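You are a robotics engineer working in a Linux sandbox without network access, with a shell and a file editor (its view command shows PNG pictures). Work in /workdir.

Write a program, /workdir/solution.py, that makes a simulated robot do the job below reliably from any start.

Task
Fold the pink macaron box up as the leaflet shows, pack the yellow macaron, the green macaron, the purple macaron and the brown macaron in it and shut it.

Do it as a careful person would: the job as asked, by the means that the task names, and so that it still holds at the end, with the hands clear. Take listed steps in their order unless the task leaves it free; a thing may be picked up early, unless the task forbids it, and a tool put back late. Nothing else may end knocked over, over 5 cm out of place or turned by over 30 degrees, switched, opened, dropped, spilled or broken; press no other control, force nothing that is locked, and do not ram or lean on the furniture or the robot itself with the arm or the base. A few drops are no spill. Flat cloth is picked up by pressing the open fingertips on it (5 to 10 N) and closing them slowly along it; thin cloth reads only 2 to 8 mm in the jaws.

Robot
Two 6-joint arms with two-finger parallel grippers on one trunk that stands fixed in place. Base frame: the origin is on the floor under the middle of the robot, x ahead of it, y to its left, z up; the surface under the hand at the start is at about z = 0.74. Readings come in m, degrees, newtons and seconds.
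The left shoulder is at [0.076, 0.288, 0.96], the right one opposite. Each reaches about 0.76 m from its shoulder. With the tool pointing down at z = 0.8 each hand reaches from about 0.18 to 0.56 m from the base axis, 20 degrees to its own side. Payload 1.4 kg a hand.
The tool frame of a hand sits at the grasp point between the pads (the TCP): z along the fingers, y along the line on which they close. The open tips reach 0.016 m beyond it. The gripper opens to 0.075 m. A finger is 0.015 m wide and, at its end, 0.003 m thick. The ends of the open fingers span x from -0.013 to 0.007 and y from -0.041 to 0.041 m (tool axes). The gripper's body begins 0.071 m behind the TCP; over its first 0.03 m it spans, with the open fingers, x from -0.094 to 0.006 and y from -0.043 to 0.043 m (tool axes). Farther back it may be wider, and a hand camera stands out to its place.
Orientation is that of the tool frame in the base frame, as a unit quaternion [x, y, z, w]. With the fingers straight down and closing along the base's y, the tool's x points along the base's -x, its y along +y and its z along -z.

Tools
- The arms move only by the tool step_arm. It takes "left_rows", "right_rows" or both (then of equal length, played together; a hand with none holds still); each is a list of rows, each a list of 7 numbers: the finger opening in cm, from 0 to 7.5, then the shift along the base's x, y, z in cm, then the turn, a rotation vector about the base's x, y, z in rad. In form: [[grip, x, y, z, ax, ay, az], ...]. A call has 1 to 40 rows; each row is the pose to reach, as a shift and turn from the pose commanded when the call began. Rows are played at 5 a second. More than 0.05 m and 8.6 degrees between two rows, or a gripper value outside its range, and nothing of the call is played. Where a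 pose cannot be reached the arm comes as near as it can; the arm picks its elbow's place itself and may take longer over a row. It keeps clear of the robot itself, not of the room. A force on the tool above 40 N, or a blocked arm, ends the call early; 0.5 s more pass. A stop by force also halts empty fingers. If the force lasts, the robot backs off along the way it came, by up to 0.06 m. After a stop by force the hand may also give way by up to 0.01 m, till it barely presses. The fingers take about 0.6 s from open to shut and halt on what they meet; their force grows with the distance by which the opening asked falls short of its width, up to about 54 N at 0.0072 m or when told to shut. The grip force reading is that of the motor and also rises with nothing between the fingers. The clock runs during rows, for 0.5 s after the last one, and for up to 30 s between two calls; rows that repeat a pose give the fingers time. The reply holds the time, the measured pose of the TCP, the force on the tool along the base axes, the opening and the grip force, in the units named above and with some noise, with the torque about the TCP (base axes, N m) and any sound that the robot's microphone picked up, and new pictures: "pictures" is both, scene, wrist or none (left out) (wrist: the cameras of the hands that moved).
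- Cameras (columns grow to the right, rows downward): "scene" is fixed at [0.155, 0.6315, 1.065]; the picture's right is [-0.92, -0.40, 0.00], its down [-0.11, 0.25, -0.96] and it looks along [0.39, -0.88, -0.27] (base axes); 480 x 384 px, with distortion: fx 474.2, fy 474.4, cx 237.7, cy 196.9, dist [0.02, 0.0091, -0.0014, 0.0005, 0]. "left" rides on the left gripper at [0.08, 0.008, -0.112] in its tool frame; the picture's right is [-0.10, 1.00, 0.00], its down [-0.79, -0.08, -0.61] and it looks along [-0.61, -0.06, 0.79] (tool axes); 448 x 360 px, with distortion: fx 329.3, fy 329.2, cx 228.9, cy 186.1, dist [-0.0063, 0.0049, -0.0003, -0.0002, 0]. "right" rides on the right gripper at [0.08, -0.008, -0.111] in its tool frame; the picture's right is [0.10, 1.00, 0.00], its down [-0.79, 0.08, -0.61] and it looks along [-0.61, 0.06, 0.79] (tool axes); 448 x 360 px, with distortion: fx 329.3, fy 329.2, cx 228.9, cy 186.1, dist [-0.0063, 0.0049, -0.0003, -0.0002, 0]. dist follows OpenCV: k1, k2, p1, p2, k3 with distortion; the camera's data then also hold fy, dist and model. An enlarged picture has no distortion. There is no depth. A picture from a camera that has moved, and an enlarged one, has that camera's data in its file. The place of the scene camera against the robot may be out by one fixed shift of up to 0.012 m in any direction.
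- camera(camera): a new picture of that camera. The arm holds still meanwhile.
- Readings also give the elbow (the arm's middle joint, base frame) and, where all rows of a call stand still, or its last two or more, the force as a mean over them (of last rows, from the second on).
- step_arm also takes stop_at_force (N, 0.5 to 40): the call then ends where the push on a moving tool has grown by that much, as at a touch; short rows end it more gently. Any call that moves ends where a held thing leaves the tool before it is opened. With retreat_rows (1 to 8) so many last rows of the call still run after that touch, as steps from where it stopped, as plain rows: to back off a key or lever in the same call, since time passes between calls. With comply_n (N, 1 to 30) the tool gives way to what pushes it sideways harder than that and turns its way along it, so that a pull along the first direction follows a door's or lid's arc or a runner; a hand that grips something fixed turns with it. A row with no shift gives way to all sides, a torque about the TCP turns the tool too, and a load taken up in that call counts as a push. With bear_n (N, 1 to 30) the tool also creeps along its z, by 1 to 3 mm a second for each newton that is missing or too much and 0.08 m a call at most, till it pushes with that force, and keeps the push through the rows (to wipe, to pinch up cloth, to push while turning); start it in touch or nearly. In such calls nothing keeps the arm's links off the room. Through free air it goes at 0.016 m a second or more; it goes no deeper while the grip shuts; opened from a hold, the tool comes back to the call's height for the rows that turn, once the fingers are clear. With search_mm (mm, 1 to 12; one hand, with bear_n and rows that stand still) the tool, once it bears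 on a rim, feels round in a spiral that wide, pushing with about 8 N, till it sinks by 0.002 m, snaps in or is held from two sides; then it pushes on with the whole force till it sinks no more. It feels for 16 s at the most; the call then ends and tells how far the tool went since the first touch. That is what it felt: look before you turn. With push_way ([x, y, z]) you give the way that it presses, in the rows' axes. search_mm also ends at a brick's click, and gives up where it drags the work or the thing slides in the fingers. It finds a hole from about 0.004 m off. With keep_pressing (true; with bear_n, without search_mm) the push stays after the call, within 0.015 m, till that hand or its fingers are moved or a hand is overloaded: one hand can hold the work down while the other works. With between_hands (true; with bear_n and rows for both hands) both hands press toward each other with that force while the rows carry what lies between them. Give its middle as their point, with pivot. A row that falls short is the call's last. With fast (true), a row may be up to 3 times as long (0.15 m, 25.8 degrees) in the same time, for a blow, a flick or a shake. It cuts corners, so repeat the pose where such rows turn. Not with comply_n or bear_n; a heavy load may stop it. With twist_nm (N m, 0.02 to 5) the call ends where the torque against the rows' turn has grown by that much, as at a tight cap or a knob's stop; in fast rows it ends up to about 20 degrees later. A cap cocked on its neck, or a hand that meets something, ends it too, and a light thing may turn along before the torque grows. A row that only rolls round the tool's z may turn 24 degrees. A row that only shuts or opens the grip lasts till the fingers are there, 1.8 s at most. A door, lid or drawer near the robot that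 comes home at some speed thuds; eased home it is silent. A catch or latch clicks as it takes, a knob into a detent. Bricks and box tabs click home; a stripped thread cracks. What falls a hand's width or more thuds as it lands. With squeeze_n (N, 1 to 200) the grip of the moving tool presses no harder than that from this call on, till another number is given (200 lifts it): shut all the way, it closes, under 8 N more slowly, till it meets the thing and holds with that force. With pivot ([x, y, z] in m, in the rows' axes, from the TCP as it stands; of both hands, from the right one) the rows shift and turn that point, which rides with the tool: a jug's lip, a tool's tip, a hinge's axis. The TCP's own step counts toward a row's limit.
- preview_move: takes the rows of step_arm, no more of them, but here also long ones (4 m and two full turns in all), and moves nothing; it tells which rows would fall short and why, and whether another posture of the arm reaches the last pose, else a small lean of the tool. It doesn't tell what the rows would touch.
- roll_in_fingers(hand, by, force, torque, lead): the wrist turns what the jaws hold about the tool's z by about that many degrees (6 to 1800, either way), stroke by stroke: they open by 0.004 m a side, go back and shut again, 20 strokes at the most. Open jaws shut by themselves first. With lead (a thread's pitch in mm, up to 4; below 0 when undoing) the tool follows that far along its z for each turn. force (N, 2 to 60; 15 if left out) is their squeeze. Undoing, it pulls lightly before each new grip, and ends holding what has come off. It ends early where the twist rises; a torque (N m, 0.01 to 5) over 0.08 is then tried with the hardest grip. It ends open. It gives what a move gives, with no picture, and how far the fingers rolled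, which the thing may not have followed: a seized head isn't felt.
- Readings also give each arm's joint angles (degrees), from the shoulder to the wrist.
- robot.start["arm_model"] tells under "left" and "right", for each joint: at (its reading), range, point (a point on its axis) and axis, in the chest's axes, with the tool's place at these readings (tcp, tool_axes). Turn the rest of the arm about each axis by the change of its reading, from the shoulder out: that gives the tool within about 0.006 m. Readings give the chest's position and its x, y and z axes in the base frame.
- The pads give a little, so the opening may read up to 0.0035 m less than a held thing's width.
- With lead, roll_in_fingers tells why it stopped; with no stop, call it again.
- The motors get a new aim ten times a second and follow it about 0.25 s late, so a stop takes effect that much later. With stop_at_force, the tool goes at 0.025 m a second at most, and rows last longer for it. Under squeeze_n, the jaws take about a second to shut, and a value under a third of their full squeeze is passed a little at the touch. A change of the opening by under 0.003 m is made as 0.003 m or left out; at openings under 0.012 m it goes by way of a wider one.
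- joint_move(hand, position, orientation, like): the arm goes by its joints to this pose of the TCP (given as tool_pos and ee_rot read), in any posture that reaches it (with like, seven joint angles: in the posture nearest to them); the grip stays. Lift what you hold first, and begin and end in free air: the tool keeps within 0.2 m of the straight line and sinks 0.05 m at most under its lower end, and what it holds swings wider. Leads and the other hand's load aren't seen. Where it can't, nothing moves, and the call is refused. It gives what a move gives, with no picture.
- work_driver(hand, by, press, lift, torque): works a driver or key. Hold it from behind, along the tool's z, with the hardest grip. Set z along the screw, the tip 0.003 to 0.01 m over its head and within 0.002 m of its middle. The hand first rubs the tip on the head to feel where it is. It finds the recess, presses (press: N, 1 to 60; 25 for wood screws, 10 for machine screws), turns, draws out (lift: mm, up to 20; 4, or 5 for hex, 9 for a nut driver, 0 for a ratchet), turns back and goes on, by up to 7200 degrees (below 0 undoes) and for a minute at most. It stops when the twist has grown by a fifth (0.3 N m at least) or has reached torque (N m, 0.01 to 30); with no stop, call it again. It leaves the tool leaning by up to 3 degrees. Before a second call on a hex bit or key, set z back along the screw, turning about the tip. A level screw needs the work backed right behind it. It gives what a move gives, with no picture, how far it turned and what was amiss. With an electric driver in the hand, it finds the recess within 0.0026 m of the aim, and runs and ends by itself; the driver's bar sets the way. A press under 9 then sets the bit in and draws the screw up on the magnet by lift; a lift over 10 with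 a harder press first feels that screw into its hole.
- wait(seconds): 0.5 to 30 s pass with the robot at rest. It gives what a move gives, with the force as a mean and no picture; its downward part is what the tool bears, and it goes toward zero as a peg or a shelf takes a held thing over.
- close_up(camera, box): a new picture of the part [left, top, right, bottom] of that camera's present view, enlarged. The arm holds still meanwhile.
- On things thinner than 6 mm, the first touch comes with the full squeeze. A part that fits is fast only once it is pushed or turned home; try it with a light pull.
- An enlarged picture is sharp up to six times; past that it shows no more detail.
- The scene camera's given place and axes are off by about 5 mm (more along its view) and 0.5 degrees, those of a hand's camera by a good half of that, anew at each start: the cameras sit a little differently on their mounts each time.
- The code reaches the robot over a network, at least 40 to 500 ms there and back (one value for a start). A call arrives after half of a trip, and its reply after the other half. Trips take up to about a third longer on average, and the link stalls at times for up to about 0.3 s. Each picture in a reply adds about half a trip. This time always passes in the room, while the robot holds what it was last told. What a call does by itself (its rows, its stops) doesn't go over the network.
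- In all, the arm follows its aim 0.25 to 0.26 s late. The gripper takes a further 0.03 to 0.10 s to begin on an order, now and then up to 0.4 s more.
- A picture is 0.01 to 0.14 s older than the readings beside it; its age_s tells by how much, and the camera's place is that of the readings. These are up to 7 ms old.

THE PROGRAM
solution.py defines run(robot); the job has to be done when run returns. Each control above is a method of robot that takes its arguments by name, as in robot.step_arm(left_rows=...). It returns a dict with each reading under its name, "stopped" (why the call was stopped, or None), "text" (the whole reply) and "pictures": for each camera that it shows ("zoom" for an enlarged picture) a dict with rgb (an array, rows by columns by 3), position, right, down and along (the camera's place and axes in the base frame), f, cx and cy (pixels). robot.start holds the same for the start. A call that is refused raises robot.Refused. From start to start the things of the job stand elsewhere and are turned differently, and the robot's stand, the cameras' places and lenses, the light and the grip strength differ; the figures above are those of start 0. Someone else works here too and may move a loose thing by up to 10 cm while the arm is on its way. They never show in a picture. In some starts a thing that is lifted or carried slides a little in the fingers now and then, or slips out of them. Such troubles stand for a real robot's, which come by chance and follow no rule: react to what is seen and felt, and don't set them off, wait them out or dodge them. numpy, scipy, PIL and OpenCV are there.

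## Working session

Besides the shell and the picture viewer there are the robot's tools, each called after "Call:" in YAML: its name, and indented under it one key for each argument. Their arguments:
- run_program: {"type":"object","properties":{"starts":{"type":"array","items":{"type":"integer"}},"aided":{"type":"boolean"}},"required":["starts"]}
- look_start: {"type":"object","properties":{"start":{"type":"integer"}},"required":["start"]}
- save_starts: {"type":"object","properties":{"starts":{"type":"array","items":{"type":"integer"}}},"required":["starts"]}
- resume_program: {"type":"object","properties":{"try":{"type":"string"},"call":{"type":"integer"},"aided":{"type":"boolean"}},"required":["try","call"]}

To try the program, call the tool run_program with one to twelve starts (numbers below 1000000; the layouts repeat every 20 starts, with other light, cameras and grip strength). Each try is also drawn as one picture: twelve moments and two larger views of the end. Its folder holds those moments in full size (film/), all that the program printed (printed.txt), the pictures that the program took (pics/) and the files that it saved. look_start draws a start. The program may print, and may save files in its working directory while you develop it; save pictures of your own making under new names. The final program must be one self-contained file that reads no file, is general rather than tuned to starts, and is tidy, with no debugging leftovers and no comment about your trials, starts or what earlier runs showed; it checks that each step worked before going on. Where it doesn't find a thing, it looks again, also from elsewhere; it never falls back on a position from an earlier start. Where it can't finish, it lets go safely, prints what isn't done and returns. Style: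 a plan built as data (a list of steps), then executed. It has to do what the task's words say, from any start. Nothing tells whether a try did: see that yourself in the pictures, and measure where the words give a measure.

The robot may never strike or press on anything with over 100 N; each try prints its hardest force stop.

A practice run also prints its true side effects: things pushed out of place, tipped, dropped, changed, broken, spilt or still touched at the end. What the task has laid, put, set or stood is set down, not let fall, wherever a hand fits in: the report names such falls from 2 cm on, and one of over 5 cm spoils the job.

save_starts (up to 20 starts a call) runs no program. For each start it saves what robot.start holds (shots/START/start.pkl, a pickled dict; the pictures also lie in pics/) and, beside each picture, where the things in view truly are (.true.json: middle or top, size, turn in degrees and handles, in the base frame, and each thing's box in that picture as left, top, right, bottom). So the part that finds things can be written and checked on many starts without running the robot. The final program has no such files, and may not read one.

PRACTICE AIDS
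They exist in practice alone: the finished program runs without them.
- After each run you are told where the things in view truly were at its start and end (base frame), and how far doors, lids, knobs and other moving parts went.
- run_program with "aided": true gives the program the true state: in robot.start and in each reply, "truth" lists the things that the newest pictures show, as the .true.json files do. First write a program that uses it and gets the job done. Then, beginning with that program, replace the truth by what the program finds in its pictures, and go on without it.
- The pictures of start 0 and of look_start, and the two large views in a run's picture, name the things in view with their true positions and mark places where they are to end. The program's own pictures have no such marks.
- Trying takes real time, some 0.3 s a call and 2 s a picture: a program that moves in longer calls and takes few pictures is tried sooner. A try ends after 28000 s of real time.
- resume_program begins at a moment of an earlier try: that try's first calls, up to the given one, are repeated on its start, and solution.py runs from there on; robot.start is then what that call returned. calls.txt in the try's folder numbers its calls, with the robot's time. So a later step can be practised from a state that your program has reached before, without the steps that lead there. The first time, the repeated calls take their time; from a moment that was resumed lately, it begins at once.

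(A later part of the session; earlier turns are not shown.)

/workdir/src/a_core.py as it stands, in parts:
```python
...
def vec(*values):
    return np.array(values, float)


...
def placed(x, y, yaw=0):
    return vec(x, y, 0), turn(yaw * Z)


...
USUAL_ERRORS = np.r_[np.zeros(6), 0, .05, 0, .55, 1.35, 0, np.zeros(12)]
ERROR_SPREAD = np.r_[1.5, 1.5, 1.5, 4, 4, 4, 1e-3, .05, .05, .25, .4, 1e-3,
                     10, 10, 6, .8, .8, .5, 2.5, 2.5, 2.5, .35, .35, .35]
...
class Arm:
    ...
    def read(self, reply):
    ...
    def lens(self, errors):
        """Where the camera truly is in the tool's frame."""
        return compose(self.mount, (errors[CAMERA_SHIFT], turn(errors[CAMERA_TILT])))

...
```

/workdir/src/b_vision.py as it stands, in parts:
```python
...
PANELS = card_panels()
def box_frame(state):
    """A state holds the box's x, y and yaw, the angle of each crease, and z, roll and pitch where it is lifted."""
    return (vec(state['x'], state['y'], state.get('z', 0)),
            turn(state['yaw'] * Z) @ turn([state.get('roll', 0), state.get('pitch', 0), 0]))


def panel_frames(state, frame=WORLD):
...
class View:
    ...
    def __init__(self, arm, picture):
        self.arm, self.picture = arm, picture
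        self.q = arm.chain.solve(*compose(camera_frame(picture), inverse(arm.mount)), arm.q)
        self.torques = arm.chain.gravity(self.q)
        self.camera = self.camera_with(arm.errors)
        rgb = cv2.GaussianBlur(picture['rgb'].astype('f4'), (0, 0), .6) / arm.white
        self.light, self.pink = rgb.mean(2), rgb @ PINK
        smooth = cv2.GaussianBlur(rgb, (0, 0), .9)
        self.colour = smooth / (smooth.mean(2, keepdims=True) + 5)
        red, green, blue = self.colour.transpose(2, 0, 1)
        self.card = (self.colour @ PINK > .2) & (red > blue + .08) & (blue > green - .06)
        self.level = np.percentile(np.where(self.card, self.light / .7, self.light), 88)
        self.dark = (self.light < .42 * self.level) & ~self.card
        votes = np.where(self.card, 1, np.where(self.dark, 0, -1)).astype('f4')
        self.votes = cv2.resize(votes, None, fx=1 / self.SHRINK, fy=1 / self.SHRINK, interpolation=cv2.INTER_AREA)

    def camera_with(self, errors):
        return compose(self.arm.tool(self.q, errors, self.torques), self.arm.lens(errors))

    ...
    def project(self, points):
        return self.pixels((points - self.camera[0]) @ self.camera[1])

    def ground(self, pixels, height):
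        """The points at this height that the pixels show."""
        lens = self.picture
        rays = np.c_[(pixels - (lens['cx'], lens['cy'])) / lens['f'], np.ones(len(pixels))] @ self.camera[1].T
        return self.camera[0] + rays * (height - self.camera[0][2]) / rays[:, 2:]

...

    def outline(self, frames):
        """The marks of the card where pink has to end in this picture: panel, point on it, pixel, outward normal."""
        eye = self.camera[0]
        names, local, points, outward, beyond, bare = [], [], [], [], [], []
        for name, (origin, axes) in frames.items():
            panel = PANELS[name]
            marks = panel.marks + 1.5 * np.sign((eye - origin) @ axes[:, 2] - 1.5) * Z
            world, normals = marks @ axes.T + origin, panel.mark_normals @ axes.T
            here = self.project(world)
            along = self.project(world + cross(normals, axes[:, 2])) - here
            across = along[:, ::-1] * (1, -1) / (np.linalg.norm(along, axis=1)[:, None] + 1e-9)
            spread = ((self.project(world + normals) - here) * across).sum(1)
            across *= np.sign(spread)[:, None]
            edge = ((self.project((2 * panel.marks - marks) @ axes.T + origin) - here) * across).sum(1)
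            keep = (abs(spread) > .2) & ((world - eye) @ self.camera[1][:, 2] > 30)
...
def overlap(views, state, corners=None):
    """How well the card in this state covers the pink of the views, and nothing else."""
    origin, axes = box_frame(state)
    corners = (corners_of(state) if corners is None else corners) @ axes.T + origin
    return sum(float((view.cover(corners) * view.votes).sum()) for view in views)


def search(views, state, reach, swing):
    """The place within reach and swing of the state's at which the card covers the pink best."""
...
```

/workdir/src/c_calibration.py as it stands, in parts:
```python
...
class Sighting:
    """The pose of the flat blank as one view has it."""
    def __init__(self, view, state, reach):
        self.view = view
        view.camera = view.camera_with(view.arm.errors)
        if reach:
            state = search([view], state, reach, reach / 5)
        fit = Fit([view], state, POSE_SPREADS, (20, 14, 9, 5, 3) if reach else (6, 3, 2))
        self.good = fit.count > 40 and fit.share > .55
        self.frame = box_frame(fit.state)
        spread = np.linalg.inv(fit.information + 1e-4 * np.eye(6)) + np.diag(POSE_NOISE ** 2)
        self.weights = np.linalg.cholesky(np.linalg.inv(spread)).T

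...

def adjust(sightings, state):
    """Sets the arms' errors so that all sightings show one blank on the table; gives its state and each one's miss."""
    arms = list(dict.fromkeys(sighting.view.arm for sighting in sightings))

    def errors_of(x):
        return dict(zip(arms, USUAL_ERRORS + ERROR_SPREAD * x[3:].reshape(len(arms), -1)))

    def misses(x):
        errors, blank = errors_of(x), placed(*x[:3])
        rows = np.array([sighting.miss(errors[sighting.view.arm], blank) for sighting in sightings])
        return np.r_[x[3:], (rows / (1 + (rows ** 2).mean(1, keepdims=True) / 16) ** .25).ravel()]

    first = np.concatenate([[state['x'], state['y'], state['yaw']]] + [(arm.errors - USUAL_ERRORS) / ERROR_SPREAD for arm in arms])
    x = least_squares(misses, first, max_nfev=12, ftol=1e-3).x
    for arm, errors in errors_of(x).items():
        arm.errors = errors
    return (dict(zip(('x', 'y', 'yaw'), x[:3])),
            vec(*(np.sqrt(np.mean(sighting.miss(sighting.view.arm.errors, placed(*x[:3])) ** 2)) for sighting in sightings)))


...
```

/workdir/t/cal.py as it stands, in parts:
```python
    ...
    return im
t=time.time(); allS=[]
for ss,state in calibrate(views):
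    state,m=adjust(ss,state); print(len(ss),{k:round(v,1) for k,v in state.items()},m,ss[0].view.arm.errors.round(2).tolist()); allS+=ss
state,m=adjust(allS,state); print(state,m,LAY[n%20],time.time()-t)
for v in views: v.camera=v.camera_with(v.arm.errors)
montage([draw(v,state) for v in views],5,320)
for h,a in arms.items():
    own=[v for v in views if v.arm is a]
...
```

```bash
cd /workdir; python3 - <<'E'
s=open('src/c_calibration.py').read()
a=s.index('def adjust('); 
s=s[:a]+'''class Fingertips:
    """Where an arm's camera sees the ends of its open fingers."""
    ENDS = np.array([[5.2, -39.5, 16], [5.2, 39.5, 16]])

    def __init__(self, views):
        self.view = views[0]
        light = np.sort([view.light / view.level for view in views], 0)[-2]
        self.pixels = np.array([self.apex(light, *np.round(pixel).astype(int) - 16)
                                for pixel in self.expected(self.view.arm.errors)])

    @staticmethod
    def apex(light, left, top):
        window = cv2.resize(light[top:top + 32, left:left + 32], None, fx=4, fy=4, interpolation=cv2.INTER_CUBIC)
        dark = window < (np.median(window[:10]) + np.percentile(window, 3)) / 2
        row = min(np.argmax(dark.sum(1) > 3), 119)
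        return left + (dark[row + 8] @ np.arange(128) / max(dark[row + 8].sum(), 1) - 1.5) / 4, top + (row - 1.5) / 4

    def expected(self, errors):
        origin, axes = self.view.arm.lens(errors)
        return self.view.pixels((self.ENDS - origin) @ axes)

    def miss(self, errors, blank):
        return np.r_[(self.expected(errors) - self.pixels).ravel() / .7, 0, 0]


def adjust(sightings, state):
    """Sets the arms' errors so that all sightings show one blank on the table; gives its state and each one's miss."""
    arms = list(dict.fromkeys(sighting.view.arm for sighting in sightings))

    def misses(x):
        errors, blank = dict(zip(arms, USUAL_ERRORS + ERROR_SPREAD * x[3:].reshape(len(arms), -1))), placed(*x[:3])
        return np.array([sighting.miss(errors[sighting.view.arm], blank) for sighting in sightings])

    def cost(x):
        rows = misses(x)
        return np.r_[x[3:], (rows / (1 + (rows ** 2).mean(1, keepdims=True) / 16) ** .25).ravel()]

    first = [[state['x'], state['y'], state['yaw']]] + [(arm.errors - USUAL_ERRORS) / ERROR_SPREAD for arm in arms]
    x = least_squares(cost, np.concatenate(first), max_nfev=12, ftol=1e-3).x
    for arm, change in zip(arms, x[3:].reshape(len(arms), -1)):
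        arm.errors = USUAL_ERRORS + ERROR_SPREAD * change
    return dict(zip(('x', 'y', 'yaw'), x[:3])), np.sqrt((misses(x) ** 2).mean(1))


def calibrate(views):
    """Finds one arm's errors from its views of the flat blank; gives the sightings that agree, and the blank's state."""
    views[0].arm.errors = USUAL_ERRORS.copy()
    for view in views:
        view.renew()
    state = search(views[::3], dict(x=320, y=30, yaw=0), 160, 45)
    sightings = [Fingertips(views)]
    for view in views:
        sighting = Sighting(view, state, 40 if len(sightings) < 5 else 20)
        if sighting.good:
            sightings.append(sighting)
            state, _ = adjust(sightings, state)
    sightings = sightings[:1] + [sighting for sighting in (Sighting(view, state, 0) for view in views) if sighting.good]
    state, misses = adjust(sightings, state)
    return [sighting for sighting, miss in zip(sightings, misses) if miss < 3.5], state
'''
s=s.replace("view.camera = view.camera_with(view.arm.errors)","view.renew()")
open('src/c_calibration.py','w').write(s)
s=open('src/b_vision.py').read()
s=s.replace("        self.camera = self.camera_with(arm.errors)\n","        self.renew()\n").replace("    def camera_with(self, errors):","    def renew(self):\n        self.camera = self.camera_with(self.arm.errors)\n\n    def camera_with(self, errors):")
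s+='''

def scan(views, state, name, angles):
    """The state in which this crease has the angle that suits the views best."""
    moved = [name]
    for child, panel in PANELS.items():
        moved += [child] * (panel.parent in moved)

    def score(trial):
        total = overlap(views, trial) / 4
        for view in views:
            names, _, pixels, normals = view.outline(panel_frames(trial, box_frame(trial)), moved)
            edges, found, hidden = view.edges(pixels, normals, 3)
            total += np.where(found, 1 - np.linalg.norm(edges - pixels, axis=1) / 4, -.3 * ~hidden).sum()
        return total
    return max((dict(state, **{name: angle}) for angle in angles), key=score)


# ---------------------------------------------------------------- the macarons

MACARON_COLOURS = dict(yellow=(1.25, 1.14, .61), green=(1.01, 1.18, .81), purple=(.99, .84, 1.17), brown=(1.24, .96, .8))
OTHER_COLOURS = [(1, 1, 1), (1.19, .88, .93), (1.3, .84, .86)]
MACARON_SHAPE = np.array([(radius * np.cos(a), radius * np.sin(a), z) for a in np.linspace(0, 2 * np.pi, 16, endpoint=False)
                          for radius, z in ((19, 0), (23, 4), (23, 18), (14, 23))])
PLATE_TOP = 6.


def find_macarons(view, colour, height=PLATE_TOP):
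    """Where macarons of this colour stand at this height in the view: a list of (score, place), the best first."""
    shades = view.colour / (view.colour.mean(2, keepdims=True) + 1e-3)
    distances = np.linalg.norm(shades[..., None, :] - vec(*MACARON_COLOURS.values(), *OTHER_COLOURS), axis=3)
    own = (distances.argmin(2) == list(MACARON_COLOURS).index(colour)) & (distances.min(2) < .25) & (view.light > .13 * view.level)
    own = cv2.morphologyEx(cv2.medianBlur(own.astype('u1'), 5), cv2.MORPH_CLOSE, np.ones((5, 5)))

    def score(place):
        inside = np.zeros(own.shape, 'u1')
        cv2.fillConvexPoly(inside, cv2.convexHull((view.project(MACARON_SHAPE + place) * 8).astype('i4')), 1, shift=3)
        around = cv2.dilate(inside, np.ones((13, 13))) > inside
        inside = inside > 0
        return (own[inside].sum() - 1. * (inside & (own == 0) & ~view.dark).sum() - own[around].sum()) / max(inside.sum(), 300)

    found = []
    _, _, sizes, centres = cv2.connectedComponentsWithStats(own)
    for size, centre in zip(sizes[1:, 4], centres[1:]):
        place = view.ground(centre[None], height + 12)[0] - 12 * Z
        depth = (place - view.camera[0]) @ view.camera[1][:, 2]
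        if 80 < depth < 600 and 450 < size * (depth / view.picture['f']) ** 2 < 2800:
            for step in (5, 5, 2, 2, 1):
                place = max((place + step * vec(i, j, 0) for i in (0, -1, 1) for j in (0, -1, 1)), key=score)
            found.append((score(place), place))
    return sorted((entry for entry in found if entry[0] > .45), key=lambda entry: -entry[0])
'''
s=s.replace("def outline(self, frames):","def outline(self, frames, wanted=PANELS):").replace("""        for name, (origin, axes) in frames.items():
            panel = PANELS[name]
            marks =""","""        for name in wanted:
            panel, (origin, axes) = PANELS[name], frames[name]
            marks =""")
open('src/b_vision.py','w').write(s)
s=open('t/cal.py').read()
s=s[:s.index('t=time.time()')]+'''t=time.time(); allS=[]
for a in arms.values(): ss,state=calibrate([v for v in views if v.arm is a]); allS+=ss
state,m=adjust(allS,state); print([round(float(v),1) for v in state.values()],m,'%.0fs'%(time.time()-t))
for a in arms.values(): print(a.errors.round(1).tolist())
for v in views: v.renew()
for c in MACARON_COLOURS: print(c,*['%d:%.2f(%.0f %.0f)'%(i,s,*p[:2]) for i,v in enumerate(views) for s,p in find_macarons(v,c)])
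'''
open('t/cal.py','w').write(s)
E
cd t; for n in 21 28 34 36; do python3 cal.py $n; done
```

```text
[272.0, -59.6, -9.7] [1.4 1.1 1.1 1.  1.4 2.4 1.1 0.4 1.3 1.1 0.9 0.6 0.8 0.7 0.7 1.  1.1 0.6 0.6 0.8 1.  1. ] 9s
[-0.9, 0.5, 0.5, 1.1, -2.1, 2.6, -0.0, 0.1, 0.1, 0.8, 1.0, 0.0, 6.2, 1.8, -5.5, -0.2, -1.5, 0.1, -0.9, -1.2, 3.6, -0.2, 0.6, -0.4]
[0.5, 0.2, 0.6, -3.8, 0.1, 2.4, 0.0, 0.0, 0.0, 0.6, 1.1, 0.0, -6.2, -1.8, 0.4, 0.1, -0.9, 0.1, 3.7, 0.9, -0.6, -0.1, 0.0, 0.2]
yellow 0:0.74(445 31) 1:0.77(443 29) 2:0.79(444 29) 3:0.83(447 29) 5:0.63(445 28) 7:0.87(445 31) 10:0.76(446 29) 11:0.73(444 28) 12:0.82(444 28) 13:0.82(447 31) 14:0.45(446 31) 17:0.84(445 28)
green 0:0.76(448 -50) 1:0.82(447 -52) 2:0.84(447 -50) 3:0.87(450 -52) 4:0.56(446 -52) 5:0.81(450 -54) 6:0.93(448 -50) 7:0.86(448 -50) 10:0.88(447 -51) 11:0.88(448 -51) 13:0.90(449 -49) 15:0.90(447 -50) 17:0.92(447 -52) 18:0.88(446 -50) 19:0.95(448 -51)
purple 0:0.82(450 -131) 1:0.51(450 -135) 6:0.51(451 -142) 10:0.90(449 -130) 11:0.91(449 -131) 15:0.92(450 -130) 17:0.98(449 -131) 18:0.94(448 -130) 19:0.93(449 -131)
brown 0:0.67(451 -210) 1:0.47(450 -214) 2:0.71(451 -208) 4:0.59(453 -215) 13:0.93(453 -211)
[383.2, 79.9, -33.0] [1.1 0.8 0.6 1.4 0.6 1.1 1.1 0.8 0.5 1.3 0.8 0.4 1.  0.6 1.1 0.7 1.  0.8 0.9 1.6 1.  1.1] 9s
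[-0.9, 0.1, 1.1, 1.3, 1.1, -1.6, 0.0, 0.0, 0.0, 0.7, 0.7, 0.0, 7.1, -1.2, -2.4, 0.1, -1.2, 0.1, -0.5, -1.9, 4.4, -0.1, -0.2, 0.4]
[0.8, -0.4, 0.6, -4.6, -1.0, 2.6, -0.0, 0.1, 0.1, 0.6, 0.9, -0.0, -7.1, 1.2, -1.8, -0.5, -0.8, 0.1, 1.9, 1.6, 1.5, 0.1, 0.0, -0.2]
yellow 0:0.77(597 136) 11:0.52(599 141) 13:0.68(597 136) 18:0.74(595 135)
green 0:0.87(600 55) 1:0.88(597 53) 10:0.83(599 54) 11:0.77(600 55) 15:0.84(599 57) 18:0.90(596 55)
purple 0:0.83(601 -26) 1:0.76(601 -29) 5:0.87(608 -28) 10:0.81(600 -25) 11:0.79(600 -25) 18:0.96(598 -25)
brown 1:0.65(603 -109) 3:0.82(603 -105) 3:0.60(438 -487) 10:0.79(599 -108)
[381.4, 28.4, 17.1] [1.2 1.  0.7 0.8 0.8 2.1 0.8 0.9 1.7 1.4 1.4 0.8 1.4 1.1 1.2 1.1 1.2 0.9 0.9 1.1 0.7 1.5] 8s
[0.1, 0.8, -0.2, 0.1, -1.0, -0.5, 0.0, 0.0, 0.0, 0.8, 1.2, -0.0, -0.2, -3.4, -1.2, -0.0, -1.0, -0.0, -0.2, -0.8, 4.2, 0.1, 0.7, -0.2]
[0.1, -0.3, 1.2, -0.6, 1.6, -3.0, -0.0, 0.1, 0.1, 0.6, 1.1, -0.0, 0.2, 3.4, -2.4, 0.2, -0.8, 0.0, 2.3, 1.5, 4.4, 0.2, -0.2, 0.1]
yellow 0:0.71(596 62) 10:0.67(598 65) 11:0.54(596 64)
green 0:0.84(595 -16) 1:0.80(593 -15) 5:0.90(598 -17) 10:0.85(595 -17) 11:0.84(593 -16) 18:0.49(586 -19)
purple 0:0.79(594 -96) 1:0.68(594 -95) 10:0.78(594 -97)
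brown 3:0.85(598 -183) 10:0.54(595 -178)
[233.4, 156.7, 5.5] [1.  0.8 0.4 0.7 1.1 1.3 0.9 0.8 1.1 0.6 0.6 1.  0.9 0.6 1.1 0.6 1.1 0.9 1.6 0.9 1.2 1.1] 8s
[-0.0, 0.5, 0.8, -1.1, 2.0, -0.8, 0.0, 0.1, 0.1, 0.7, 1.3, -0.0, 4.3, -7.0, -1.3, -0.1, -1.2, 0.0, -4.8, -2.8, 2.7, 0.2, 0.5, -0.2]
[1.0, 0.2, 0.8, -4.5, 1.8, -2.7, -0.0, 0.1, 0.1, 0.6, 0.9, -0.0, -4.3, 7.0, 1.3, 0.8, -0.5, 0.1, 4.7, 0.2, -1.7, -0.1, -0.2, 0.4]
yellow 1:0.68(450 180) 8:0.90(449 180) 9:0.89(449 182) 10:0.67(450 178)
green 0:0.84(445 99) 1:0.89(446 100) 3:0.85(447 100) 4:0.89(444 100) 5:0.95(446 101) 7:0.98(445 101) 8:0.91(443 99) 9:0.92(445 100) 10:0.60(446 101) 12:0.88(444 102) 13:0.89(446 104) 15:0.54(446 111) 16:0.58(444 106) 17:0.88(444 104)
purple 0:0.84(440 19) 1:0.86(440 20) 2:0.87(439 22) 3:0.89(442 19) 5:0.47(442 19) 7:0.90(440 20) 9:0.96(440 20) 10:0.83(441 21) 11:0.78(439 25) 12:0.87(439 22) 13:0.85(440 25) 15:0.50(441 29) 17:0.87(440 23) 19:0.95(440 23)
brown 2:0.77(435 -60) 3:0.73(436 -58) 4:0.75(435 -61) 5:0.45(437 -57) 7:0.59(434 -59) 8:0.49(549 -293) 10:0.80(433 -60) 11:0.79(433 -60) 13:0.83(434 -57) 14:0.61(433 -57) 15:0.74(434 -59) 17:0.86(435 -59) 18:0.86(434 -59) 19:0.87(434 -59)
```

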